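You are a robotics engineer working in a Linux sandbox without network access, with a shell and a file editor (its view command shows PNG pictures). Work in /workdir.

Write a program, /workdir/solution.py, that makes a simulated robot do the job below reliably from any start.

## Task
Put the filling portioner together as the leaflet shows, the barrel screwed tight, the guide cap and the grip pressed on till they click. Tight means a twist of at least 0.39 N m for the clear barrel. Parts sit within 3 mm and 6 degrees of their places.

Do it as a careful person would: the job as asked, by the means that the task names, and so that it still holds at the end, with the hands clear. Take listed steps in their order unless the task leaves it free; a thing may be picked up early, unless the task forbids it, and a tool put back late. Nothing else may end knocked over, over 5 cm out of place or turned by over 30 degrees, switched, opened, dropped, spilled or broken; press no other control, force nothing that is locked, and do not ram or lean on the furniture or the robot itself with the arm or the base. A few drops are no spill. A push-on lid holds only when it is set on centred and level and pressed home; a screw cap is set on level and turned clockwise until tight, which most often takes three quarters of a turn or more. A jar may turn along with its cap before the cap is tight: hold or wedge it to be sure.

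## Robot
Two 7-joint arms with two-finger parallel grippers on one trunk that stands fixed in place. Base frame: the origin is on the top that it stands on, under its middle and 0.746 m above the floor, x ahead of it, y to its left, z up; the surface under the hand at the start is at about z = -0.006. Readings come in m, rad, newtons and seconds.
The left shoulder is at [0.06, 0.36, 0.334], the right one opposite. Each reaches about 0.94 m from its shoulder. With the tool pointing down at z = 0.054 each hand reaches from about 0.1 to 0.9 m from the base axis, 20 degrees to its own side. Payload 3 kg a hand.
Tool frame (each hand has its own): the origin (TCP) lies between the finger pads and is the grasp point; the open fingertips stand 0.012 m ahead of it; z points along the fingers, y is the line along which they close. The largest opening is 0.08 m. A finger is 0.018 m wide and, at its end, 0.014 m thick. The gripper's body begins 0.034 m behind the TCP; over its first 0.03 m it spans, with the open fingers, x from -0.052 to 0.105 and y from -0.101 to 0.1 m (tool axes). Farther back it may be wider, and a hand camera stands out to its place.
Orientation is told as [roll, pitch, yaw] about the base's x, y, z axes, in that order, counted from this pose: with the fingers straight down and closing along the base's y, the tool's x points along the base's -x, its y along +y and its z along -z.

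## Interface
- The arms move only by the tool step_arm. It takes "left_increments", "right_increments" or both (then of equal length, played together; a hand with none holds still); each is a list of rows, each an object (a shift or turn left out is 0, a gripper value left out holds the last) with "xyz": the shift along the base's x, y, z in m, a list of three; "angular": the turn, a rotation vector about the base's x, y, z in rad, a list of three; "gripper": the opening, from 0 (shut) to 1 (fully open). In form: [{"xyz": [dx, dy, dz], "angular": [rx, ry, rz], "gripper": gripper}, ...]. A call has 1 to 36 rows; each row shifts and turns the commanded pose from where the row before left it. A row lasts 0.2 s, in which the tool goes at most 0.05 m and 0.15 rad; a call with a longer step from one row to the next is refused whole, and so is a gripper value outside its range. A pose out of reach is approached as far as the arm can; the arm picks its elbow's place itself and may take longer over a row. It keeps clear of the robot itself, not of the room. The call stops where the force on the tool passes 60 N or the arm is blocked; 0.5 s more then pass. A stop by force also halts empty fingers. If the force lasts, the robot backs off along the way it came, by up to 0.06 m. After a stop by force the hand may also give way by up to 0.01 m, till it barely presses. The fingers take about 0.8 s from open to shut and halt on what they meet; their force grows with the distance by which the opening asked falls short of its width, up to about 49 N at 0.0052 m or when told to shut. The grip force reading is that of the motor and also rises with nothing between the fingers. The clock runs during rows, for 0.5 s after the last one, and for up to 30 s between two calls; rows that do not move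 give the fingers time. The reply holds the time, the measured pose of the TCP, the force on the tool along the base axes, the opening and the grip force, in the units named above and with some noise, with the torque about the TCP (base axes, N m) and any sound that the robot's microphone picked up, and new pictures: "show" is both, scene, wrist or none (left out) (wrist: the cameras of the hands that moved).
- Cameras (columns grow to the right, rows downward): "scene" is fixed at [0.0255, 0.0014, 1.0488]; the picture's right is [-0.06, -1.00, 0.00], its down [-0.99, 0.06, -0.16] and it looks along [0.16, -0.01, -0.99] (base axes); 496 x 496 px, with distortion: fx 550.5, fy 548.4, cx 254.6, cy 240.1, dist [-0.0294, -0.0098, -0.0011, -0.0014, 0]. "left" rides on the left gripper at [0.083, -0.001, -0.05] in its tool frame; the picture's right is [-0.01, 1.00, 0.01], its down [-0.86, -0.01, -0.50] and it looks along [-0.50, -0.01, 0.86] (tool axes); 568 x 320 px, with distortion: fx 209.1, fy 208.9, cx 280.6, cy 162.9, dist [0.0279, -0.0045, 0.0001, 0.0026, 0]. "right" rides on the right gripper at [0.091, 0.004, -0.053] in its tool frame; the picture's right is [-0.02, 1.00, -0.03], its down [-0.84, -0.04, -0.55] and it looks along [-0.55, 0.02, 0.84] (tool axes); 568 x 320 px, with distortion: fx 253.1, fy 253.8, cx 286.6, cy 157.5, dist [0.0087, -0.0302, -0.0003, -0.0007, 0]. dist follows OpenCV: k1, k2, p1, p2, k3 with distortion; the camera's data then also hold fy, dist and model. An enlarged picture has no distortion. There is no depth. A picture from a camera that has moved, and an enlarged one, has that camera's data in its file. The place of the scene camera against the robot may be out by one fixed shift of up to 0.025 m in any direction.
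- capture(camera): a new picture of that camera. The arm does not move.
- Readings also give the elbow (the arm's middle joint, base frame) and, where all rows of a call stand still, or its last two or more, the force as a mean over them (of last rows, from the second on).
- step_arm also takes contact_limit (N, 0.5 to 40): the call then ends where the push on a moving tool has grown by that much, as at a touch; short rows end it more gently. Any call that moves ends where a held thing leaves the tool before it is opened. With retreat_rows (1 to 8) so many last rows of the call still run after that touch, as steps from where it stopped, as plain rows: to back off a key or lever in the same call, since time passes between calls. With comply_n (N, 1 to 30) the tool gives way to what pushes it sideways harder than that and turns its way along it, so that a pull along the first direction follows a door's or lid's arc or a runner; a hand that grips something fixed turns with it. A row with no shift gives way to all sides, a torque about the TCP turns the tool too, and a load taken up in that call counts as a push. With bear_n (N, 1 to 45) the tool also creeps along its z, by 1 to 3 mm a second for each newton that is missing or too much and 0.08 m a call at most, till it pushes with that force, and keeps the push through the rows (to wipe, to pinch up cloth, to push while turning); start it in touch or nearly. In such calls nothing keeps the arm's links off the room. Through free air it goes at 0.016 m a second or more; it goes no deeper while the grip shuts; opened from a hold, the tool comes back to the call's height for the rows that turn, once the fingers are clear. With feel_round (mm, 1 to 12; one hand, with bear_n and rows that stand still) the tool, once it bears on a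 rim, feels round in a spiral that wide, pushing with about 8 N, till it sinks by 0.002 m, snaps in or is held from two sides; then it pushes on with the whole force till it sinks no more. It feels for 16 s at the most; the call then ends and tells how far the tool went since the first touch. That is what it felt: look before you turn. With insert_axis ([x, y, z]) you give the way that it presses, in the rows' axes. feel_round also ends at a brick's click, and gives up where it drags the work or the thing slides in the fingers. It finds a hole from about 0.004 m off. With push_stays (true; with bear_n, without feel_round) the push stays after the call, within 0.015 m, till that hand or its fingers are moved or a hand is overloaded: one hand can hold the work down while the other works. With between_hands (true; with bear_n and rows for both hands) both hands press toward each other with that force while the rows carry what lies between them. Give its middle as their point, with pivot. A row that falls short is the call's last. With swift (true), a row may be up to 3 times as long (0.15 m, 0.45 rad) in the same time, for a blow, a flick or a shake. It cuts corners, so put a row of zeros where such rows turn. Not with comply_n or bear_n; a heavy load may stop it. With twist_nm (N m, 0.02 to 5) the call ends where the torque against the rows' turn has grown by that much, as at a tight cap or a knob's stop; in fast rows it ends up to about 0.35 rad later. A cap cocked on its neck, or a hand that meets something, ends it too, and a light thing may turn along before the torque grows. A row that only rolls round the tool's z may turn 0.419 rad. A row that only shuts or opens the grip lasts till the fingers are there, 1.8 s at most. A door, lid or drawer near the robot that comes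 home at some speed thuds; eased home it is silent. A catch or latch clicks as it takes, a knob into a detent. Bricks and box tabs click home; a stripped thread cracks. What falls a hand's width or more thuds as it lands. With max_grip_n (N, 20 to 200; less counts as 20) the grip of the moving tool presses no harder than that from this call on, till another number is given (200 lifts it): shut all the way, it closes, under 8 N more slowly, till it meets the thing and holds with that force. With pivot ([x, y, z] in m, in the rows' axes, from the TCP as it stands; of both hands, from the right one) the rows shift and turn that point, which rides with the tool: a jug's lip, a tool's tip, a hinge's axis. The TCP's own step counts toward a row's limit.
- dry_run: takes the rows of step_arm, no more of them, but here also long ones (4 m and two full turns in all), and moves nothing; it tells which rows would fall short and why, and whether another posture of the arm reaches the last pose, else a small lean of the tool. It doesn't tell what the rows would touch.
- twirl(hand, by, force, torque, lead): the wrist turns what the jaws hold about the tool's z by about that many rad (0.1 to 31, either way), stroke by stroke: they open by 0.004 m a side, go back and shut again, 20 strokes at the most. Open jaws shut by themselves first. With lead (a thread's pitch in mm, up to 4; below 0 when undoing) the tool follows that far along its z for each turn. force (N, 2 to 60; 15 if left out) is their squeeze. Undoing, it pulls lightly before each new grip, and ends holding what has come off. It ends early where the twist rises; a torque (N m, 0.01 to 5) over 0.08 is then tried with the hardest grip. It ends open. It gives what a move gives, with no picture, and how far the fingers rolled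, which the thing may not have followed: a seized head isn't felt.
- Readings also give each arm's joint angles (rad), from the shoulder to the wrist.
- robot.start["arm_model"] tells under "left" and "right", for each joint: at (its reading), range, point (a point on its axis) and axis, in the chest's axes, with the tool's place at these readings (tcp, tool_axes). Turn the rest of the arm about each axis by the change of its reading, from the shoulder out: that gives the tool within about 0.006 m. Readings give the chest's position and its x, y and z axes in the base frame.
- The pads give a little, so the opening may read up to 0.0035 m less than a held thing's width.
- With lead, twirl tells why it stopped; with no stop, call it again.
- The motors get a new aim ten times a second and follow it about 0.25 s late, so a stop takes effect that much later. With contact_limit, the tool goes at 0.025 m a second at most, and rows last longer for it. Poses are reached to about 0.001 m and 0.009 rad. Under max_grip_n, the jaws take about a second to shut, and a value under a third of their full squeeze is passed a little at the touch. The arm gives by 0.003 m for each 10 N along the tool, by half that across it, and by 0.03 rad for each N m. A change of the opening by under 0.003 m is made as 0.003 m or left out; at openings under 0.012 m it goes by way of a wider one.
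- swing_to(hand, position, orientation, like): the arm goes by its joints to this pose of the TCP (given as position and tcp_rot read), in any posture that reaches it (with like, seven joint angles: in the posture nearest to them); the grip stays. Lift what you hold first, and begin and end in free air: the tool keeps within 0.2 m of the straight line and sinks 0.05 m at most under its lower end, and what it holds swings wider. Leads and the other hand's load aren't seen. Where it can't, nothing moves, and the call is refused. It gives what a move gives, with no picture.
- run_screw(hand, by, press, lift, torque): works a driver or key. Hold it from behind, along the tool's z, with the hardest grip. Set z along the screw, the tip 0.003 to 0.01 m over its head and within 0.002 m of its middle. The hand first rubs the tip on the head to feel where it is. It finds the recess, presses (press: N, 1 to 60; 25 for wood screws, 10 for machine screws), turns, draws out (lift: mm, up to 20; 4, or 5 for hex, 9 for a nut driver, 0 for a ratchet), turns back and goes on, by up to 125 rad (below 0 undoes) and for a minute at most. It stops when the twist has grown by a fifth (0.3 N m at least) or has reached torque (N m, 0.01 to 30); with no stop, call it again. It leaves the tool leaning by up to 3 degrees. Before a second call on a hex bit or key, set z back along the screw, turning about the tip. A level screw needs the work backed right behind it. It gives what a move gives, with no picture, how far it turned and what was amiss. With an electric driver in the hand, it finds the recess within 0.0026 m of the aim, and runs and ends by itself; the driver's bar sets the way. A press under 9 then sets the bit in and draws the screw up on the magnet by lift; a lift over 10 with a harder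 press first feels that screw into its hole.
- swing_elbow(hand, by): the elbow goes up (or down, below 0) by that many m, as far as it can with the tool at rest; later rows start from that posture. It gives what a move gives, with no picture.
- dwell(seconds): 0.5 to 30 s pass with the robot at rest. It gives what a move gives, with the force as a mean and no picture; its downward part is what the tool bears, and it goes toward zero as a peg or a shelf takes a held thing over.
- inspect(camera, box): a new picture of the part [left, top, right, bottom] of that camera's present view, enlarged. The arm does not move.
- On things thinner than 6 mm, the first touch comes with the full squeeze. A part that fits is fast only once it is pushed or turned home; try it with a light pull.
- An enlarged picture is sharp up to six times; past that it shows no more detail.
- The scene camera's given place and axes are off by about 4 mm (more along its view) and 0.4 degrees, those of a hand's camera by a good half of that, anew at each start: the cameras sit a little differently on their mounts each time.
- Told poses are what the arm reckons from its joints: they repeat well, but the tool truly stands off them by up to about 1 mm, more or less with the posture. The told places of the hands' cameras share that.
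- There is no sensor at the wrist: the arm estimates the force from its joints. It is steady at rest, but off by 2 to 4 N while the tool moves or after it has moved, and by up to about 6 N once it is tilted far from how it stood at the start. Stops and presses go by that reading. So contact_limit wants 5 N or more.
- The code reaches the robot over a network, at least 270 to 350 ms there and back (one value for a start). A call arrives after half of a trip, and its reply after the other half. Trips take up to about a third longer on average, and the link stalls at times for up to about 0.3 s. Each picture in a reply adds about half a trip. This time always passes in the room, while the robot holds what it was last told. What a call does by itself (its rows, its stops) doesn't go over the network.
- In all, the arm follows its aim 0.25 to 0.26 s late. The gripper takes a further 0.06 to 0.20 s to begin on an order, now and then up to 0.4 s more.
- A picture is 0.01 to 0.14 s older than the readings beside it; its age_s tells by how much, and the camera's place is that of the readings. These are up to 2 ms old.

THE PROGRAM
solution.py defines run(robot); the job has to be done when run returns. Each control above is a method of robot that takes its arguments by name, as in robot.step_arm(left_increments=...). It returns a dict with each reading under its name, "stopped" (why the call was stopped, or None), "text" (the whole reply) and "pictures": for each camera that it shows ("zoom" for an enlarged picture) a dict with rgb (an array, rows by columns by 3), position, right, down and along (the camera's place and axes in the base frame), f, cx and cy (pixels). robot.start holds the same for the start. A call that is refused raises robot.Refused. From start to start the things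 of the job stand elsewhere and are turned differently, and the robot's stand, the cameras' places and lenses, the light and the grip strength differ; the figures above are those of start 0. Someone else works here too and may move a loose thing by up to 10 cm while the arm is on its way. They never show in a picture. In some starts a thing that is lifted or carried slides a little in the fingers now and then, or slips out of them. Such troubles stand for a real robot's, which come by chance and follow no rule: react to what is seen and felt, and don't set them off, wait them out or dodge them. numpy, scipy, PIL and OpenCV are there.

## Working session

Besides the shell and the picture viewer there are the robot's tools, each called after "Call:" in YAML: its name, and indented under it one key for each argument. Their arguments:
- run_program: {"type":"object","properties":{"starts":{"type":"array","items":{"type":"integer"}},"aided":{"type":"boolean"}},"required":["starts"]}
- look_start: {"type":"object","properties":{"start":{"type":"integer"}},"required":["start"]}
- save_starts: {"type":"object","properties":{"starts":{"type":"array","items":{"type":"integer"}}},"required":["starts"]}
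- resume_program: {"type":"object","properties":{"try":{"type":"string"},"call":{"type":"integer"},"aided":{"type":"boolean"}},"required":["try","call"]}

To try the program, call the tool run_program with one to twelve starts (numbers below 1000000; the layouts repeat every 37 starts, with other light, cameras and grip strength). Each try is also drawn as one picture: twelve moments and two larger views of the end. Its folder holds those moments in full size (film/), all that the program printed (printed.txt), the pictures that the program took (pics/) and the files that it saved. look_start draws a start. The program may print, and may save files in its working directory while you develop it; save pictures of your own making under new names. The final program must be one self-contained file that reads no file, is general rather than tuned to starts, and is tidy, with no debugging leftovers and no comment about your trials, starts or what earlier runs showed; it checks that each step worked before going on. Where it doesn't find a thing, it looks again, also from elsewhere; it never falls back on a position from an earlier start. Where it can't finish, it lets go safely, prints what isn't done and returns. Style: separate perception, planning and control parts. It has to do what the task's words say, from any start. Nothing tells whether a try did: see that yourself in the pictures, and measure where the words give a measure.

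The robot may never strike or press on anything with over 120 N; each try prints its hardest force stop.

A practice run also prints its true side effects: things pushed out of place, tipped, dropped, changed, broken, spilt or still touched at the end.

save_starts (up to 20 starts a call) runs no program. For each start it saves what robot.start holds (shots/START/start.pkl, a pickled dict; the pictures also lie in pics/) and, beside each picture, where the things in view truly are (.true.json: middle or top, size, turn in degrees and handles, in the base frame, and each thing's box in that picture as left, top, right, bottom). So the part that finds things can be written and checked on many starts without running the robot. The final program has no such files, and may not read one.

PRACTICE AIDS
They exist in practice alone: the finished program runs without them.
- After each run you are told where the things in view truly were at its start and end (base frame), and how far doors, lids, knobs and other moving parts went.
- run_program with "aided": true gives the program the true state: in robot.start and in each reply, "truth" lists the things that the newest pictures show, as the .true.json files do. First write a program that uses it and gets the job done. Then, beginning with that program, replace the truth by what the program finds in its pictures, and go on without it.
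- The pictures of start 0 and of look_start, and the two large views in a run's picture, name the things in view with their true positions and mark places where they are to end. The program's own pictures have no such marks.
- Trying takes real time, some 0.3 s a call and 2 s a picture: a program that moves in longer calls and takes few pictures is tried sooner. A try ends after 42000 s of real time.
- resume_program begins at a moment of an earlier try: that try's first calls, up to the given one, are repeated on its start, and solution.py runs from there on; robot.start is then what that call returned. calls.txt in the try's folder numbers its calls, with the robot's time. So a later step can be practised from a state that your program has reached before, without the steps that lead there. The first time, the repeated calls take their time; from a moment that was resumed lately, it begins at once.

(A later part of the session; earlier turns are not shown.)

```bash
cd /workdir && cat src/30_survey.py src/35_measure.py src/38_world.py
```

```text
# ======================================================================================
# Perception: finding the things on the table
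# ======================================================================================

class Overview:
    """A wide picture of the table with its pixels sorted by colour.

    Colours are measured against the table's green and the fingers' light grey, so a colour cast drops out.
    """

    def __init__(self, view):
        self.view = view
        fingers = [view.tool.outward(box_corners(corners)) for corners in finger_boxes(view.gap)]
        self.blind = self.draw(fingers, grow=2) | ndimage.binary_dilation(view.rgb.max(-1) == 0, iterations=2)
        red, green, blue = np.log(cv2.GaussianBlur(view.rgb.astype(np.float32), (0, 0), 0.6) + 8).transpose(2, 0, 1)
        hue = np.dstack([green - red, green - blue])
        x, y, _ = view.on_level(np.dstack(np.indices(red.shape)[::-1]), 0.0).transpose(2, 0, 1)
        below = (abs(x - 0.3) < 0.25) & (abs(y - view.camera.p[1]) < 0.3) & ~self.blind
        below &= hue[..., 0] > np.percentile(hue[below, 0], 85) - 0.1
        tint = hue - np.median(hue[below], 0)
        greenish = (abs(tint[..., 0] - 0.03) < 0.12) & (abs(tint[..., 1]) < 0.08) & ~self.blind
        cloth = cv2.medianBlur(np.uint8(np.where(greenish[..., None], view.rgb, np.median(view.rgb[below], 0))), 71)
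        light = green - np.log(cloth[..., 1] + 8.0)
        self.table = greenish & (light - 3 * tint[..., 0] < 0.42)
        contrast = np.linalg.norm(view.rgb - cloth.astype(np.float32), axis=-1)
        solid = ~self.table & ~self.blind & (contrast > 0.4 * cv2.dilate(contrast, np.ones((5, 5))))
        solid |= ndimage.binary_erosion(~self.table & ~self.blind, iterations=3)
        hue = hue - self._finger_hue(hue)
        masks = {"red": hue[..., 0] < -0.42,
                 "blue": (tint[..., 1] < -0.16) & (tint[..., 0] > 0.0),
                 "yellow": (hue[..., 1] > 0.16) & (abs(hue[..., 0] + 0.17) < 0.25)}
        self.masks = {colour: self._without_holes(mask & solid) for colour, mask in masks.items()}
        plain = ~np.any(list(self.masks.values()), 0)
        masks = {"white": light > 0.3, "black": light < 0.4, "grey": True}
        self.masks.update({colour: plain & self._without_holes(mask & solid & plain) for colour, mask in masks.items()})
        self.things = self._without_holes(solid)

    def _finger_hue(self, hue):
        flank = [(9.5 * MM, side * (self.view.gap / 2 + y * MM), z * MM)
                 for side in (1, -1) for y, z in ((12, 0), (13, -9), (14.5, -12), (16, -15))]
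        pixels = self.view.project(self.view.tool.outward(flank))
        u, v = np.round(pixels[self.view.shows(pixels)]).astype(int).T
        return np.median(hue[v, u], 0)

    def _without_holes(self, mask):
        """Fills the gaps that are no larger than a part's bore."""
        _, labels, stats, _ = cv2.connectedComponentsWithStats(np.uint8(~mask), connectivity=4)
        return mask | (stats[:, cv2.CC_STAT_AREA] < (0.05 * self.view.f / self.view.camera.p[2]) ** 2)[labels]

    def draw(self, pieces, grow=0):
        """The pixels that some convex pieces cover."""
        canvas = np.zeros(self.view.rgb.shape[:2], np.uint8)
        for piece in pieces:
            hull = cv2.convexHull(np.int32(np.round(self.view.project(piece).clip(-2000, 2000))))
            cv2.fillConvexPoly(canvas, hull, 1)
        return cv2.dilate(canvas, np.ones((2 * grow + 1,) * 2)) > 0

    def patches(self, colour):
        """The middle (in pixels) and the area of each patch of a colour. Steel and white are hard to tell apart."""
        found = [cv2.connectedComponentsWithStats(np.uint8(self.masks[name]), connectivity=4)[2:]
                 for name in (("grey", "white") if colour in ("grey", "white") else (colour,))]
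        return (np.concatenate([middles[1:] for _, middles in found]),
                np.concatenate([stats[1:, cv2.CC_STAT_AREA] for stats, _ in found]))

    def likeness(self, body):
        """How well the body's silhouette covers a patch of its colour, 0 to 1; None if it is out of sight."""
        outlines = [self.view.project(body.outward(piece)) for piece in body.shape.pieces]
        pixels = np.concatenate(outlines)
        if not self.view.shows(pixels).all():
            return None
        rim = 2 + int(0.1 * np.ptp(pixels, 0).min())
        low = np.maximum(pixels.min(0).astype(int) - rim, 0)
        high = pixels.max(0).astype(int) + rim + 2
        window = np.s_[low[1]:high[1], low[0]:high[0]]
        seen = np.maximum(self.masks[body.shape.colour][window], 0.6 * self.things[window])
        fine = np.zeros(np.multiply(seen.shape, 4), np.float32)
        for outline in outlines:
            cv2.fillConvexPoly(fine, cv2.convexHull(np.int32(4 * (outline - low + 0.5))), 1.0)
        drawn = cv2.resize(fine, seen.shape[::-1], interpolation=cv2.INTER_AREA)
        if np.sum(drawn * self.blind[window]) > 0.1 * drawn.sum():
            return None
        beside = cv2.dilate(drawn, np.ones((2 * rim + 1,) * 2)) - drawn
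        return np.sum(drawn * seen) / (drawn.sum() + np.sum(beside * seen))


def likeness(body, overviews):
    """The likeness over the pictures that show the body best; a lone picture counts for less."""
    scores = sorted((s for s in (o.likeness(body) for o in overviews) if s is not None), reverse=True)
    scores = scores[:max(2, round(0.75 * len(scores)))]
    return sum(scores) / (len(scores) + 0.15)


def climb(score, values, steps, shares):
    """Improves a score by stepping one value at a time, each round with the next share of the steps."""
    values, best = np.array(values, float), score(values)
    for share in shares:
        for step in share * np.diag(steps)[np.nonzero(steps)]:
            for way in (step, -step):
                while (tried := score(values + way)) > best:
                    values, best = values + way, tried
    return best, values


def under_robot(x, y, margin=0.0):
    """Whether places on the table lie on an arm's base plate or under the camera pole."""
    return (x < 0.155 + margin) & (abs(abs(y) - 0.36) < 0.11 + margin) | (np.hypot(np.maximum(x, 0), y) < 0.07 + margin)


def sightings(shape, tilt, overviews, level, scale):
    """The places where some picture has a patch that could be this part, resting at this tilt."""
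    places = []
    for overview in overviews:
        view = overview.view
        body = resting(shape, view.camera.p, level, scale, tilt)
        area = overview.draw([body.outward(piece) for piece in shape.pieces]).sum()
        middles, areas = overview.patches(shape.colour)
        for place in view.on_level(middles[(areas > 0.35 * area) & (areas < 2.6 * area)], body.on_axis(shape.bulk)[2]):
            if not -0.2 < place[0] < 0.9 or abs(place[1]) > 1.2 or under_robot(*place[:2], -20 * MM):
                continue
            near = [group for group in places if np.linalg.norm(group[0] - place) < 0.7 * shape.radius]
            near[0].append(place) if near else places.append([place])
    return [np.median(group, 0) for group in places]


def find_things(shapes, overviews, level, scale, known=(), tilts=lambda shape: shape.tilts[:1]):
    """The best place for each of the shapes that can be found."""
    options = []
    for shape in shapes:
        for tilt in tilts(shape):
            def body_at(values):
                return resting(shape, values[:2], level, values[3], tilt, values[2])

            def score(values):
                return likeness(body_at(values), overviews)

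            turned = bool(len(shape.blocks) or 0.1 < tilt < 3.0)
            for x, y, _ in sightings(shape, tilt, overviews, level, scale):
                first = max((np.array([x, y, yaw, scale]) for yaw in np.arange(12 if turned else 1) * np.pi / 6), key=score)
                if score(first) < 0.35:
                    continue
                steps = [4 * MM, 4 * MM, 0.12 * turned, 0.03 * (shape is STAND)]
                best, values = max((climb(score, first + [0, 0, about_face, 0], steps, (1, 0.5, 0.5, 0.25)[:2 + 2 * turned])
                                    for about_face in (0, np.pi)[:1 + turned]), key=lambda result: result[0])
                options.append((best, body_at(values)))
    return assign(options, known)


def assign(options, known):
    """From (likeness, body) pairs, one body of each shape at each place. The clearest claim goes first."""
    def clash(a, b):
        return a.distance(b.outward(np.outer([0, 0.5, 1], b.shape.height * UP))).min() < 5 * MM

    def claim(option):
        rivals = [score for score, body in options if body.shape is option[1].shape and not clash(option[1], body)]
        return 2 * option[0] - max(rivals, default=0.45)

    chosen = []
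    while options := [(score, body) for score, body in options if score > 0.45
                      and not any(taken.shape is body.shape or clash(taken, body) for taken in (*known, *chosen))]:
        chosen.append(max(options, key=claim)[1])
    return {body.shape: body for body in chosen}


class Surroundings:
    """All that is neither the robot nor a part: the walls, and a map of how high things stand on the table.

    Space is free where some picture shows the table through it. With no pictures, little is taken to be free.
    """

    CORNER = np.array([-0.25, -1.1])
    CELLS = (192, 384)
    CELL = 0.006
    LAYER = 0.01
    TALLEST = 0.32
    LEAFLET = np.array([0.192, 0.418, 0.264])

    def __init__(self, overviews=(), level=0.0, bodies=()):
        self.level = level
        self.places = self.CORNER + self.CELL * np.dstack(np.indices(self.CELLS))
        if overviews:
            bare = self._bare_table(overviews, bodies)
            outline = np.r_[self.places[ndimage.binary_opening(bare, iterations=2)], [(-0.05, 0.5), (-0.05, -0.5)]]
        else:
            outline = box_corners([(-0.05, -0.52), (0.68, 0.52)])
        sides = ConvexHull(outline).equations
        self.walls = sides[sides[:, 0] > -0.35]
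        self.on_table = np.all(self.places @ sides[:, :2].T + sides[:, 2] < -2 * self.CELL, -1)
        self.on_table &= ~under_robot(*self.places.transpose(2, 0, 1), 10 * MM)
        if overviews:
            self.heights = np.minimum(self._carve(overviews, self.on_table & ~bare), self._leaflet(bare))
        else:
            self.heights = self.TALLEST * (self.places[..., 0] > 0.3)
        self.field = self._distance_field()

    def _spread(self, view, mask, height=0.0):
        """A mask of a picture, laid on the map's cells at some height over the table."""
        cell_to_ray = np.c_[self.CELL * np.eye(3)[:, [1, 0]], np.r_[self.CORNER, self.level + height] - view.camera.p]
        lens = np.array([[view.f, 0, view.centre[0]], [0, view.f, view.centre[1]], [0, 0, 1]])
        return cv2.warpPerspective(np.uint8(mask), lens @ view.camera.R.T @ cell_to_ray, self.CELLS[::-1],
                                   flags=cv2.INTER_NEAREST | cv2.WARP_INVERSE_MAP) > 0

    def _bare_table(self, overviews, bodies):
        """The cells that are seen to be table, or that only a known part hides."""
        seen, behind_part, behind_other = np.zeros((3, *self.CELLS), bool)
        pieces = [body.outward(piece) for body in bodies for piece in body.shape.pieces]
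        for overview in overviews:
            parts = overview.draw(pieces, grow=3) & ~overview.blind
            seen |= self._spread(overview.view, overview.table)
            behind_part |= self._spread(overview.view, parts)
            behind_other |= self._spread(overview.view, ~parts & ~overview.blind)
        under_part = np.zeros(self.CELLS, np.uint8)
        for piece in pieces:
            cv2.fillConvexPoly(under_part, cv2.convexHull(np.int32((piece[:, :2] - self.CORNER)[:, ::-1] / self.CELL + 0.5)), 1)
        return seen | behind_part & ~behind_other | ndimage.binary_dilation(under_part, iterations=2)

    def _carve(self, overviews, taken):
        """Carving leaves a pointed roof on a flat top; on small things that roof is cut off."""
        heights = np.zeros(self.CELLS)
        taken = ndimage.binary_opening(ndimage.binary_closing(taken) & (self.places[..., 0] > 0.06), np.ones((3, 3)))
        things, count = ndimage.label(taken)
        for height in np.arange(self.LAYER, self.TALLEST + 1e-6, self.LAYER):
            heights[taken] = height
            through = np.any([self._spread(overview.view, overview.table, height) for overview in overviews], 0)
            taken &= ndimage.binary_closing(~through)
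        for thing in (things == k + 1 for k in range(count)):
            if np.ptp(self.places[thing], axis=0).max() < 0.22:
                heights[thing] = np.percentile(heights[thing], 35)
        return heights

    def _leaflet(self, bare):
        """A bound on the heights: the leaflet's front slopes back, which no picture from above can show."""
        best, bound = 1.5, np.full(self.CELLS, np.inf)
        near = self.CELL * (np.dstack(np.indices((61, 101))) - (30, 50))
        for yaw, scale in itertools.product(np.linspace(-0.3, 0.3, 21), np.linspace(0.91, 1.09, 7)):
            depth, width, height = scale * self.LEAFLET
            axes = turn(yaw * UP)[:2, :2]
            x, y = (near @ axes).transpose(2, 0, 1)
            outside = np.maximum(-x - depth / 2, abs(y) - width / 2)
            rim, foot = ((x < 0) & (abs(outside - middle) < 0.007) for middle in (0.007, -0.007))
            score = 1 + cv2.filter2D(np.float32(bare), -1, rim / rim.sum() - foot / foot.sum())
            if score.max() > best:
                best = score.max()
                x, y = ((self.places - self.places.reshape(-1, 2)[score.argmax()]) @ axes).transpose(2, 0, 1)
                tent = np.clip(1 + (x + 0.008) / (depth / 2), 0, 1.08) * height
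                bound = np.where((x > -depth / 2 - 0.01) & (abs(y) < width / 2 + 0.02), tent, np.inf)
        return bound

    def _distance_field(self):
        layers = np.arange(0, self.TALLEST + 0.15, self.LAYER, dtype=np.float32)
        squares = np.ones((len(layers), *self.CELLS), np.float32)
        for k, height in enumerate(layers[layers <= self.heights.max() + self.LAYER / 2]):
            free = np.uint8(self.heights <= max(height - self.LAYER / 2, 0))
            beside = np.maximum(cv2.distanceTransform(free, cv2.DIST_L2, 5).clip(0, 200) - 0.5, 0) * self.CELL
            squares[k:] = np.minimum(squares[k:], beside ** 2 + (layers[k:, None, None] - height) ** 2)
        return np.sqrt(squares)

    def to_walls(self, points):
        return -np.max(points[..., :2] @ self.walls[:, :2].T + self.walls[:, 2], -1)

    def to_clutter(self, points):
        cells = np.concatenate([(points[..., 2:] - self.level) / self.LAYER, (points[..., :2] - self.CORNER) / self.CELL], -1)
        return ndimage.map_coordinates(self.field, np.moveaxis(cells, -1, 0), order=1, mode="nearest")

# ======================================================================================
# Perception: measuring from close up
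# ======================================================================================

SEEN = 0.2


def camera_offset(views):
    """How far a hand's camera sits from its told place (tool axes), from close-ups of its own fingers."""
    tool, gap = views[0].tool, views[0].gap
    fingers = [Body(FINGER, tool @ Pose(np.array([0, side * gap / 2, 0]), np.diag([1.0, side, 1.0])), 1.0) for side in (1, -1)]

    def scenes(offset):
        return [(replace(view, tool=None, camera=view.camera.shifted(tool.R @ offset)), fingers, ()) for view in views]

    return EdgeFitter(scenes, np.zeros(3), [3 * MM] * 3).search([9 * MM] * 3, [21] * 3).refine()


def locate(bodies, views, lift, growth, load=None, reach=14 * MM):
    """Fits bodies that stand together. Their height may be off by about lift, their size by the share growth.

    Returns the fitted bodies and the fit, whose values are the shift, the growth and the turn about the vertical.
    """
    pivot = bodies[-1].middle

    def placed(values):
        R, grown = turn(values[4] * UP), 1 + values[3]
        return [Body(b.shape, Pose(pivot + values[:3] + grown * R @ (b.pose.p - pivot), R @ b.pose.R), grown * b.scale)
                for b in bodies]

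    def scenes(values):
        return [(view, placed(values), [] if load is None else [load.moved(view.tool)]) for view in views]

    fitter = EdgeFitter(scenes, np.zeros(5), [reach, reach, lift, growth, 1e-6 if bodies[-1].upright else 0.1])
    fitter.search([reach, reach, 2 * lift], [25, 25, 5])
    fit = fitter.refine((1.5, 1.0, 1.0, 0.7, 0.5, 0.35, 0.25, 0.2, 0.15)[2 * bodies[-1].upright:])
    return placed(fit.values), fit


def locate_load(load, views):
    """Fits a held body, given in the tool frame; it may have slid and turned between the pads."""
    def placed(values):
        return load.moved(Pose(values[[0, 2, 1]], turn([values[4], values[3], 0.0])))

    def scenes(values):
        return [(view, [placed(values).moved(view.tool)], ()) for view in views]

    fitter = EdgeFitter(scenes, np.zeros(5), [3 * MM, 3 * MM, 0.3 * MM, 0.05, 0.005])
    fit = fitter.search([8 * MM, 8 * MM], [21, 21]).refine((1.0, 0.7, 0.5, 0.35, 0.25, 0.2, 0.15))
    return placed(fit.values), fit


class World:
    """What is known of the table: the loose parts, the stand with what is on it, and all else.

    All parts share one scale and stand on one level; each close look improves both.
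    """

    def __init__(self):
        self.level, self.level_error = -4 * MM, 5 * MM
        self.scale, self.scale_error = 1.0, 0.02
        self.surroundings = Surroundings(level=self.level)
        self.loose = {}
        self.stack = []

    @property
    def bodies(self):
        return [*self.stack, *self.loose.values()]

    @property
    def top(self):
        return max(body.top for body in self.stack)

    def seat(self, step, above=0.0):
        stand = self.stack[0]
        return Body(step.shape, Pose(stand.on_axis(step.seat + above), np.eye(3)), stand.scale)

    def move_stack(self, before, after):
        """Shifts and sizes the whole stack as one of its bodies was."""
        growth = after.scale / before.scale
        self.stack = [Body(body.shape, Pose(after.pose.p + growth * (body.pose.p - before.pose.p), body.pose.R), after.scale)
                      for body in self.stack]

    def _on_table(self, body):
        body = replace(body, scale=self.scale)
        return replace(body, pose=body.pose.shifted((self.level - body.bottom) * UP))

    def learn(self, body, fit):
        """Takes in the close measurement of a loose part."""
        trust = self.level_error ** 2 / (self.level_error ** 2 + (0.8 * MM) ** 2)
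        self.level = self.surroundings.level = self.level + trust * (body.bottom - self.level)
        self.scale += trust * (body.scale - self.scale)
        self.level_error = max(self.level_error * np.sqrt(1 - trust), 0.5 * MM)
        self.scale_error = max(self.scale_error * np.sqrt(1 - trust), 0.003)
        self.loose[body.shape] = body
        self.loose = {shape: self._on_table(body) for shape, body in self.loose.items()}
        self.move_stack(self.stack[0], self._on_table(self.stack[0]))
```

```bash
cd /workdir && cat src/40_kin.py src/45_space.py src/50_plan.py
```

```text
# ======================================================================================
# Planning: kinematics
# ======================================================================================

def spin(axis, angles):
    """Rotation matrices about one axis for many angles."""
    K = np.cross(np.eye(3), axis)
    angles = np.asarray(angles)[..., None, None]
    return np.eye(3) + np.sin(angles) * K + (1 - np.cos(angles)) * (K @ K)


def apply(R, v):
    return (R @ v[..., None])[..., 0]


def angle_about(axis, start, end):
    """The turn about an axis that takes one vector to another."""
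    return np.arctan2(np.cross(start, end) @ axis, np.sum(start * end, -1) - (start @ axis) * (end @ axis))


def two_turns(outer, inner, start, end, branch):
    """Turns about two square axes (the inner one first) that take start to end; NaN where none does."""
    a, b = end @ outer, start @ inner
    rest = np.sum(end * end, -1) - a * a - b * b
    c = branch * np.sqrt(np.where(rest >= 0, rest, np.nan))
    via = a[:, None] * outer + b[:, None] * inner + c[:, None] * np.cross(outer, inner)
    return angle_about(outer, via, end), angle_about(inner, start, via)


class Arm:
    """Forward and inverse kinematics of one arm, described as it stands with all joints at zero."""

    def __init__(self, model, chest):
        self.limits = np.array(model["range"])
        self.axes = unit(np.array(model["axis"]) @ chest.R.T)
        self.points = chest.outward(model["point"])
        tool = chest @ Pose(np.array(model["tcp"]), np.array(model["tool_axes"]).T)
        R, t = (x[0] for x in self.links(-np.array([model["at"]])))
        self.axes, self.points = apply(R, self.axes), apply(R, self.points) + t
        self.tool = Pose(t[6], R[6]) @ tool
        self.shoulder, self.elbow, self.wrist = self.points[[1, 3, 5]]

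    def links(self, postures):
        """The turn and shift of each of the seven links, for many postures."""
        R, t = np.eye(3), np.zeros(3)
        turns, shifts = [], []
        for axis, point, angles in zip(self.axes, self.points, np.asarray(postures).T):
            joint = spin(axis, angles)
            R, t = R @ joint, t + apply(R, point - joint @ point)
            turns.append(R)
            shifts.append(t)
        return np.stack(turns, 1), np.stack(shifts, 1)

    def pose(self, posture):
        R, t = self.links([posture])
        return Pose(t[0, 6], R[0, 6]) @ self.tool

    def slack(self, postures):
        """How far each joint is from the nearer end of its range."""
        return np.minimum(postures - self.limits[:, 0], self.limits[:, 1] - postures)

    def postures(self, pose, step=0.03):
        """All postures that reach a pose, sampled along the last joint."""
        last, wrist_branch, shoulder_branch = (
            g.ravel() for g in np.meshgrid(np.arange(*self.limits[6], step), [1, -1], [1, -1]))
        whole = pose @ self.tool.inverse()
        back = spin(self.axes[6], -last)
        R, t = whole.R @ back, whole.outward(self.points[6] - back @ self.points[6])
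        seen_from_hand = apply(R.transpose(0, 2, 1), self.shoulder - t) - self.wrist
        upper, fore = self.elbow - self.shoulder, self.wrist - self.elbow
        cosine = ((np.sum(seen_from_hand ** 2, -1) - upper @ upper - fore @ fore)
                  / (2 * np.linalg.norm(upper) * np.linalg.norm(fore)))
        q = np.empty((len(last), 7))
        q[:, 3] = angle_about(self.axes[3], fore, upper) + np.arccos(np.where(abs(cosine) <= 1, cosine, np.nan))
        seen_from_forearm = spin(self.axes[3], -q[:, 3]) @ -upper - fore
        q[:, 4], q[:, 5] = two_turns(self.axes[4], self.axes[5], seen_from_hand, seen_from_forearm, wrist_branch)
        for j in (5, 4, 3):
            R = R @ spin(self.axes[j], -q[:, j])
        along = np.broadcast_to(self.axes[2], (len(q), 3))
        q[:, 0], q[:, 1] = two_turns(self.axes[0], self.axes[1], along, R @ self.axes[2], shoulder_branch)
        R = spin(self.axes[1], -q[:, 1]) @ spin(self.axes[0], -q[:, 0]) @ R
        q[:, 2] = angle_about(self.axes[2], self.axes[1], R @ self.axes[1])
        q[:, 6] = last
        return q[np.all(self.slack(q) > 0.02, 1)]

    def follow(self, posture, poses):
        """The postures of the least joint motion through a row of poses; None if a joint runs out."""
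        q, path = np.array(posture, float), []
        for pose in poses:
            for _ in range(8):
                R, t = (x[0] for x in self.links([q]))
                now = Pose(t[6], R[6]) @ self.tool
                miss = np.r_[pose.p - now.p, Rotation.from_matrix(pose.R @ now.R.T).as_rotvec()]
                if np.linalg.norm(miss) < 5e-4:
                    break
                axes = apply(R, self.axes)
                J = np.c_[np.cross(axes, now.p - apply(R, self.points) - t), axes].T
                q = q + J.T @ np.linalg.solve(J @ J.T + 1e-5 * np.eye(6), miss)
            else:
                return None
            if self.slack(q).min() < 0.01:
                return None
            path.append(q)


# ======================================================================================
# Planning: free space and routes
# ======================================================================================

PARKED = np.array([0.0, -0.5, 0.0, 1.6, 0.0, 2.0, 0.0])

# Balls (x, y, z, radius in mm) round the right arm's base and links, from its shoulder with all joints at zero.
BASE_BALLS = [(0, 0, -300, 88), (0, 0, -240, 82), (-70, 0, -290, 90)]
LINK_BALLS = [[(0, -80, 0, 60), (0, -30, 0, 60), (0, 0, -70, 60), (0, 0, -120, 62), (0, 0, -170, 62)],
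              [(0, 30, 0, 60), (0, 80, 0, 60), (0, 20, 65, 60), (0, 0, 120, 60), (0, 0, 170, 60)],
              [(0, 0, 216, 60), (20, 15, 260, 55), (80, 60, 316, 55), (80, 20, 316, 55)],
              [(2, 0, 411, 60), (82, -20, 316, 55), (82, -60, 316, 55), (25, -20, 365, 55)],
              [(0, 55, 700, 60), (0, 75, 700, 60), (0, 0, 480, 60), (0, 35, 525, 55), (0, 65, 570, 42), (0, 90, 630, 40)],
              [(0, 0, 700, 52), (-80, 0, 710, 52), (-80, 0, 665, 54)],
              [(-88, 0, 770, 50), (-88, -60, 787, 32), (-88, 45, 787, 25)]]
# Balls round the hand, in the tool frame.
HAND_BALLS = [(0, y, -84, 33) for y in range(-72, 73, 36)] + [(-34, 0, -70, 24)]
PALM_BALLS = [(0, y, -57, 24) for y in range(-81, 82, 27)]
POLE_BALLS = [(0, 0, -15, 55), (-20, 0, 40, 42), (-28, 0, 85, 44)] + [(-60, 0, z, 35) for z in range(130, 1100, 40)]


def balls(rows):
    return np.array(rows, float) * MM


def points_as_balls(points):
    return np.c_[points, np.zeros(len(points))]


class Figure:
    """The balls that cover one arm, its hand and what that holds."""

    def __init__(self, arm, camera, gap, load=None):
        mirror = [1, -np.sign(arm.shoulder[1]), 1, 1]
        self.arm = arm
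        self.base = balls(BASE_BALLS) * mirror + np.r_[arm.shoulder, 0]
        links = [balls(rows) * mirror + np.r_[arm.shoulder, 0] for rows in LINK_BALLS]
        housing = camera.outward([0, 0, -14 * MM])
        hand = np.r_[balls(HAND_BALLS), [np.r_[housing, 25 * MM], np.r_[(housing + [0.03, 0, -0.11]) / 2, 18 * MM]]]
        jaws = [box_corners(box) for box in finger_boxes(gap)]
        if load is not None:
            jaws += [load.outward(piece[::2]) for piece in load.shape.pieces]
        jaws = np.r_[balls(PALM_BALLS), points_as_balls(np.unique(np.concatenate(jaws).round(3), axis=0))]
        self.on_tool = np.r_[hand, jaws]
        links[6] = np.r_[links[6], np.c_[arm.tool.outward(self.on_tool[:, :3]), self.on_tool[:, 3]]]
        self.link = np.repeat(np.arange(7), [len(rows) for rows in links])
        self.at_zero, self.radii = np.concatenate(links)[:, :3], np.concatenate(links)[:, 3]
        self.jaw_count = len(jaws)

    def centres(self, postures):
        R, t = self.arm.links(postures)
        return np.einsum("nbij,bj->nbi", R[:, self.link], self.at_zero) + t[:, self.link]

    def standing(self, posture):
        """All the balls that have some size, at one posture."""
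        return np.r_[self.base, np.c_[self.centres([posture])[0], self.radii][self.radii > 0]]


class Space:
    """Tells how much room one arm has. The jaws and their load may touch the bodies named as work."""

    def __init__(self, figure, other_arm, surroundings, bodies, work=()):
        self.figure, self.arm, self.surroundings, self.bodies, self.work = figure, figure.arm, surroundings, bodies, work
        self.fixed = np.r_[other_arm, balls(POLE_BALLS)]
        self.own = np.r_[figure.base, [np.r_[self.arm.shoulder - drop * UP, 0.065] for drop in (0.07, 0.12, 0.17)]]

    @staticmethod
    def _to_balls(centres, others):
        return (cdist(centres.reshape(-1, 3), others[:, :3]) - others[:, 3]).min(1).reshape(centres.shape[:2])

    def _gaps(self, centres, radii):
        """For each row of balls, ending with the tool's: the room to the table and the room to all else."""
        tool = np.s_[:, -len(self.figure.on_tool):]
        room = np.minimum(self.surroundings.to_walls(centres), self.surroundings.to_clutter(centres))
        for body in (*self.bodies, *self.work):
            near = np.linalg.norm(centres - body.middle, axis=-1) < 0.17 + radii
            if any(body is piece for piece in self.work):
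                near[:, -self.figure.jaw_count:] = False
            if near.any():
                room[near] = np.minimum(room[near], body.distance(centres[near]))
        room = np.minimum(room, self._to_balls(centres, self.fixed) - 4 * MM)
        room[tool] = np.minimum(room[tool], self._to_balls(centres[tool], self.own) - 4 * MM)
        over_table = centres[..., 2] - self.surroundings.level
        return np.min(over_table - 1.15 * radii, 1), np.min(room - 1.1 * radii, 1) - 3 * MM

    def tool_room(self, poses):
        on_tool = self.figure.on_tool
        return self._gaps(np.array([pose.outward(on_tool[:, :3]) for pose in poses]), on_tool[:, 3])

    def room(self, postures):
        centres, radii, link = self.figure.centres(postures), self.figure.radii, self.figure.link
        to_table, to_rest = self._gaps(centres, radii)
        upper, lower = link < 3, (link > 4) & (radii > 0)
        apart = np.linalg.norm(centres[:, upper, None] - centres[:, None, lower], axis=-1)
        return to_table, np.minimum(to_rest, np.min(apart - radii[upper, None] - radii[lower], (1, 2)))


class Router:
    """Finds a way between two postures that keeps some room to everything; near its ends less will do."""

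    def __init__(self, space, start, goal, room):
        self.space, self.ends, self.room = space, np.array([start, goal]), room
        self.room_at_ends = np.minimum(*space.room(self.ends))

    def _advance(self, start, end):
        """The farthest posture that is freely reached on the straight way in joint space."""
        rough = self.space.figure.centres(np.linspace(start, end, 5))
        length = np.linalg.norm(np.diff(rough, axis=0), axis=-1).max(1).sum()
        way = np.linspace(start, end, int(length / 0.02) + 2)
        for first in range(1, len(way), 12):
            part = way[first:first + 12]
            wanted = np.minimum(np.min(self.room_at_ends + 0.04 * cdist(part, self.ends), 1) - 3 * MM, self.room)
            tight = np.minimum(*self.space.room(part)) < wanted
            if tight.any():
                return way[max(first + tight.argmax() - 2, 0)]
        return end

    def _grow(self, ways, aim):
        way = min(ways, key=lambda way: np.linalg.norm(way[-1] - aim))
        ways.append(way + [self._advance(way[-1], aim)])
        return ways[-1][-1]

    def _shortened(self, way):
        route, ahead = way[:1], way[1:]
        while ahead:
            k = next((k for k in range(len(ahead) - 1, 0, -1) if self._advance(route[-1], ahead[k]) is ahead[k]), 0)
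            route, ahead = route + [ahead[k]], ahead[k + 1:]
        for k, share in itertools.product(list(range(1, len(route) - 1)) * 2, (0.6, 0.3, 0.15)):
            via = route[k] + share * ((route[k - 1] + route[k + 1]) / 2 - route[k])
            if self._advance(route[k - 1], via) is via and self._advance(route[k + 1], via) is via:
                route[k] = via
        return route[1:]

    def route(self):
        """The postures to swing through, the goal last, or None. Two trees of ways grow from the ends till they meet."""
        start, goal = self.ends
        if self._advance(start, goal) is goal:
            return [goal]
        random, trees = np.random.default_rng(0), ([[start]], [[goal]])
        for k in range(150):
            share, lift, scatter = random.random(3)
            aim = start + np.clip(1.8 * share - 0.4, 0, 1) * (goal - start)
            aim += lift * (PARKED - aim) * [0, 1, 1, 1, 1, 1, 0] + scatter * min(k / 30, 1) * random.normal(size=7)
            reached = self._grow(trees[k % 2], aim.clip(*(self.space.arm.limits + [0.12, -0.12]).T))
            if self._grow(trees[1 - k % 2], reached) is reached:
                return self._shortened(trees[0][-1] + trees[1][-1][-2::-1])
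        return None


def plan_route(space, start, goal):
    return next(filter(None, (Router(space, start, goal, room).route() for room in (0.025, 0.01))), None)


# ======================================================================================
# Planning: grasps and transfers
# ======================================================================================

@dataclass(frozen=True)
class Station:
    """A straight approach: tool poses from the touch outward, and the posture at the outermost."""
    hand: str
    poses: list
    posture: np.ndarray
    cost: float


@dataclass(frozen=True)
class Transfer:
    """One pick and one place with the same hand, which takes a body to the target."""
    pick: Station
    place: Station
    target: Body
    seated: bool
    cost: float


def opening(step, scale):
    """The gap between the fingers as they come down round a part."""
    return min(2 * step.radius * scale + 16 * MM, 0.08)


def finger_reach(R):
    """How far the fingertips stand below the TCP."""
    return 9 * MM * abs(R[2, 0]) - 12 * MM * R[2, 2]


def grasp_pose(step, body, level, R):
    """The tool pose with these axes that holds a body, whether that stands or lies."""
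    p = body.pose.p + body.axis * (step.tip * body.scale + finger_reach(body.pose.R.T @ R))
    return Pose(p + UP * max(0.0, level + 1.5 * MM + finger_reach(R) - p[2]), R)


class Planner:
    """Chooses hands, grasps and postures. The arm that doesn't work is taken to be parked."""

    YAWS = np.arange(24) * np.pi / 12
    LEANS = (0.0, 0.2, -0.2, 0.4, -0.4, 0.6)
    LYING_LEANS = (0.8, -0.45, 0.6, -0.3, 0.4, -0.15, 0.2, 0.0)

    def __init__(self, arms, mounts):
        self.arms, self.mounts = arms, mounts
        self.failures = []

    def space(self, world, hand, gap, load=None, work=(), without=None, other_posture=PARKED):
        other_arm = Figure(self.arms[other(hand)], self.mounts[other(hand)], 0.08).standing(other_posture)
        bodies = [body for body in world.bodies if body.shape is not without and not any(body is w for w in work)]
        return Space(Figure(self.arms[hand], self.mounts[hand], gap, load), other_arm, world.surroundings, bodies, work)

    def shun(self, station):
        """Makes approaches like this one dearer, so that another is tried."""
        self.failures.append(station)

    def _shunning(self, hand, pose):
        return sum(1.5 * np.exp(np.trace(failed.poses[0].R.T @ pose.R) - 3) for failed in self.failures
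                   if failed.hand == hand and np.linalg.norm(failed.poses[0].p - pose.p) < 0.015)

    @staticmethod
    def _strain(arm, postures):
        slack = arm.slack(postures)
        return 10 * np.sum(np.maximum(0, 0.35 - slack) ** 2, 1) + abs(postures) @ [0.1, 0, 0.5, 0, 0.3, 0, 0.02]

    def _cost(self, space, postures):
        to_table, to_rest = space.room(postures)
        free = (np.minimum(to_table, to_rest) > 0) & (space.arm.slack(postures).min(1) > 0.08)
        return np.where(free, self._strain(space.arm, postures) + 3 * np.exp(-abs(to_rest) / 0.007), np.inf)

    def station(self, hand, space, approaches):
        """The cheapest of some approaches that the arm can follow freely, or None."""
        room = np.minimum(*space.tool_room([pose for poses in approaches for pose in poses]))
        approaches = list(itertools.compress(approaches, room.reshape(len(approaches), -1).min(1) > 0))
        options = []
        for poses in approaches:
            postures = space.arm.postures(poses[0], 0.04)
            ranks = np.argsort(self._strain(space.arm, postures))
            chosen = np.unique(np.linspace(0, 0.95, 6 + 60 // len(approaches)) ** 2 * len(ranks) // 1).astype(int)
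            options += [(poses, postures[ranks[k]]) for k in chosen[:len(ranks)]]
        if not options:
            return None
        extra = np.array([self._shunning(hand, poses[0]) + 2 * abs(poses[0].R[2, 1]) for poses, _ in options])
        costs = self._cost(space, np.array([posture for _, posture in options])) + extra
        best = Station(hand, None, None, np.inf)
        for tried, k in enumerate(np.argsort(costs)):
            if costs[k] + 0.1 * (tried + 1) >= best.cost:
                break
            poses, posture = options[k]
            path = space.arm.follow(posture, poses)
            if path is not None and (cost := self._cost(space, path).max() + extra[k]) < best.cost:
                best = Station(hand, poses, path[-1], cost)
        return best if best.poses else None

    def posture_for(self, world, hand, poses, gap=0.08):
        """A free posture for the cheapest of some tool poses, or None."""
        station = self.station(hand, self.space(world, hand, gap), [[pose] for pose in poses])
        return None if station is None else station.posture

    @staticmethod
    def _from_above(pose, rise):
        """An approach straight down, begun a little aside if the load would hide what is under it."""
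        aside = -0.08 * max(pose.R[2, 0], 0.0) * np.cross(UP, pose.R[:, 1]) * (pose.R[2, 2] < -0.8)
        return [pose.shifted(h * UP) for h in np.linspace(0, rise, 3)] + [pose.shifted((rise + 0.06) * UP + aside)]

    def _pick(self, world, hand, step, body, axes):
        space = self.space(world, hand, opening(step, body.scale), work=[body], without=step.shape)
        touches = [grasp_pose(step, body, world.level, R) for R in axes]
        for upward in (0.0, 2.0):
            approaches = [[pose.shifted(back * unit(upward * UP - pose.R[:, 2])) for back in (0, 0.035, 0.07, 0.105)]
                          for pose in touches]
            if station := self.station(hand, space, approaches):
                return station
        return None

    def _place(self, world, hand, step, load, target, seated):
        work = world.stack if seated else []
        space = self.space(world, hand, opening(step, load.scale), load, work, without=step.shape)
        rise = max([body.top - target.pose.p[2] for body in work] + [0.0]) + 12 * MM
        touches = [target.pose @ Pose(np.zeros(3), turn(yaw * UP)) @ load.pose.inverse() for yaw in self.YAWS]
        if not target.upright:
            roll = angle_about(target.axis, touches[0].R[:, 1], np.cross(UP, target.axis))
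            touches = [target.pose @ Pose(np.zeros(3), turn(a * UP)) @ load.pose.inverse() for a in (roll, roll + np.pi)]
        return self.station(hand, space, [self._from_above(pose, rise) for pose in touches])

    def _grasps(self, body):
        """Groups of tool axes; within a group they differ only by a turn about the body's axis."""
        if body.upright:
            return [[tool_axes(yaw, lean) for yaw in self.YAWS] for lean in self.LEANS]
        if body.axis[2] < -0.98:
            return [[tool_axes(yaw, lean) for yaw in self.YAWS] for lean in self.LYING_LEANS]
        yaw = np.arctan2(body.axis[1], body.axis[0])
        return [[turn(roll * body.axis) @ tool_axes(yaw + flip, lean) for roll in (0.0, 0.22, -0.22)]
                for lean in self.LYING_LEANS for flip in (0, np.pi)]

    def transfers(self, world, step, body, targets, seated=False):
        """For each target that one pick and one place can bring the body to: the cheapest way."""
        groups, picks = self._grasps(body), {}
        for target in targets:
            best = Transfer(None, None, target, seated, np.inf)
            for (k, axes), hand in itertools.product(enumerate(groups), HANDS):
                slant = abs(angle_between(-axes[0][:, 2], body.axis) - angle_between(target.axis, UP))
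                penalty = slant * (2.5 if seated else 0.5)
                if slant > (0.65 if seated else 1.7) or penalty + 0.2 > best.cost:
                    continue
                if (k, hand) not in picks:
                    picks[k, hand] = self._pick(world, hand, step, body, axes)
                pick = picks[k, hand]
                if pick and pick.cost + penalty < best.cost:
                    place = self._place(world, hand, step, body.moved(pick.poses[0].inverse()), target, seated)
                    if place and (cost := pick.cost + place.cost + penalty) < best.cost:
                        best = Transfer(pick, place, target, seated, cost)
            if best.pick:
                yield best

    @staticmethod
    def _free_spots(world, shape):
        """Some bare places on the table with room round them, the handiest first."""
        surroundings = world.surroundings
        places = surroundings.places[::3, ::3][ndimage.binary_erosion(surroundings.on_table, iterations=12)[::3, ::3]]
        points = np.c_[places, np.full(len(places), surroundings.level)]
        room = np.min([body.distance(points) for body in world.bodies if body.shape is not shape]
                      + [surroundings.to_clutter(points)], 0)
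        merit = np.where(room > 0.06, np.minimum(room, 0.1) - 0.15 * np.linalg.norm(places - [0.33, 0.0], axis=1), -np.inf)
        spots = []
        while len(spots) < 8 and np.isfinite(merit.max()):
            spots.append(places[merit.argmax()])
            merit[np.linalg.norm(places - spots[-1], axis=1) < 0.1] = -np.inf
        return spots

    def next_transfer(self, world, step, body, stops=2):
        """The first move on a part's way to its seat, with stops on the table to stand it up or to change hands."""
        direct = next(self.transfers(world, step, body, [world.seat(step, step.fall)], seated=True), None)
        if direct or not stops:
            return direct
        spots, level = self._free_spots(world, step.shape), world.level + MM
        standing = [resting(step.shape, spot, level, body.scale) for spot in spots]
        lying = [resting(step.shape, spot, level, body.scale, tilt, yaw) for spot in spots[:3] for yaw in self.YAWS[::4]
                 for tilt in step.shape.tilts if 0.1 < tilt < 3.0 and not body.upright]
        for targets in (standing, lying)[:stops]:
            for transfer in sorted(itertools.islice(self.transfers(world, step, body, targets), 8), key=lambda t: t.cost):
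                if self.next_transfer(world, step, transfer.target, 0 if transfer.target.upright else 1):
                    return transfer
        return None

    def screwing(self, world, step):
        """The station with the longest free stroke round the barrel; its first pose is the stroke's end."""
        for stroke in (2.4, 1.6, 1.0, 0.5):
            approaches = []
            for yaw in self.YAWS:
                turns = [grasp_pose(step, world.stack[-1], -np.inf, tool_axes(yaw - a)) for a in np.linspace(stroke, 0, 9)]
                approaches.append(turns + self._from_above(turns[-1], 0.045)[1:])
            if station := self._on_stack(world, opening(step, world.scale), approaches):
                return station, stroke
        return None, 0.0

    def pressing(self, world, gap):
        """The station from which the fingertips press on top of the stack."""
        top = world.stack[-1].on_axis(world.stack[-1].shape.height)
        for lean in self.LEANS:
            axes = [tool_axes(yaw, lean) for yaw in self.YAWS]
            touches = [Pose(top - R @ [-9 * MM * np.sign(lean), 0, 12 * MM], R) for R in axes]
            if station := self._on_stack(world, gap, [self._from_above(pose, 0.045) for pose in touches]):
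                return station
        return None

    def _on_stack(self, world, gap, approaches):
        stations = [self.station(hand, self.space(world, hand, gap, work=world.stack), approaches) for hand in HANDS]
        return min(filter(None, stations), key=lambda station: station.cost, default=None)
```

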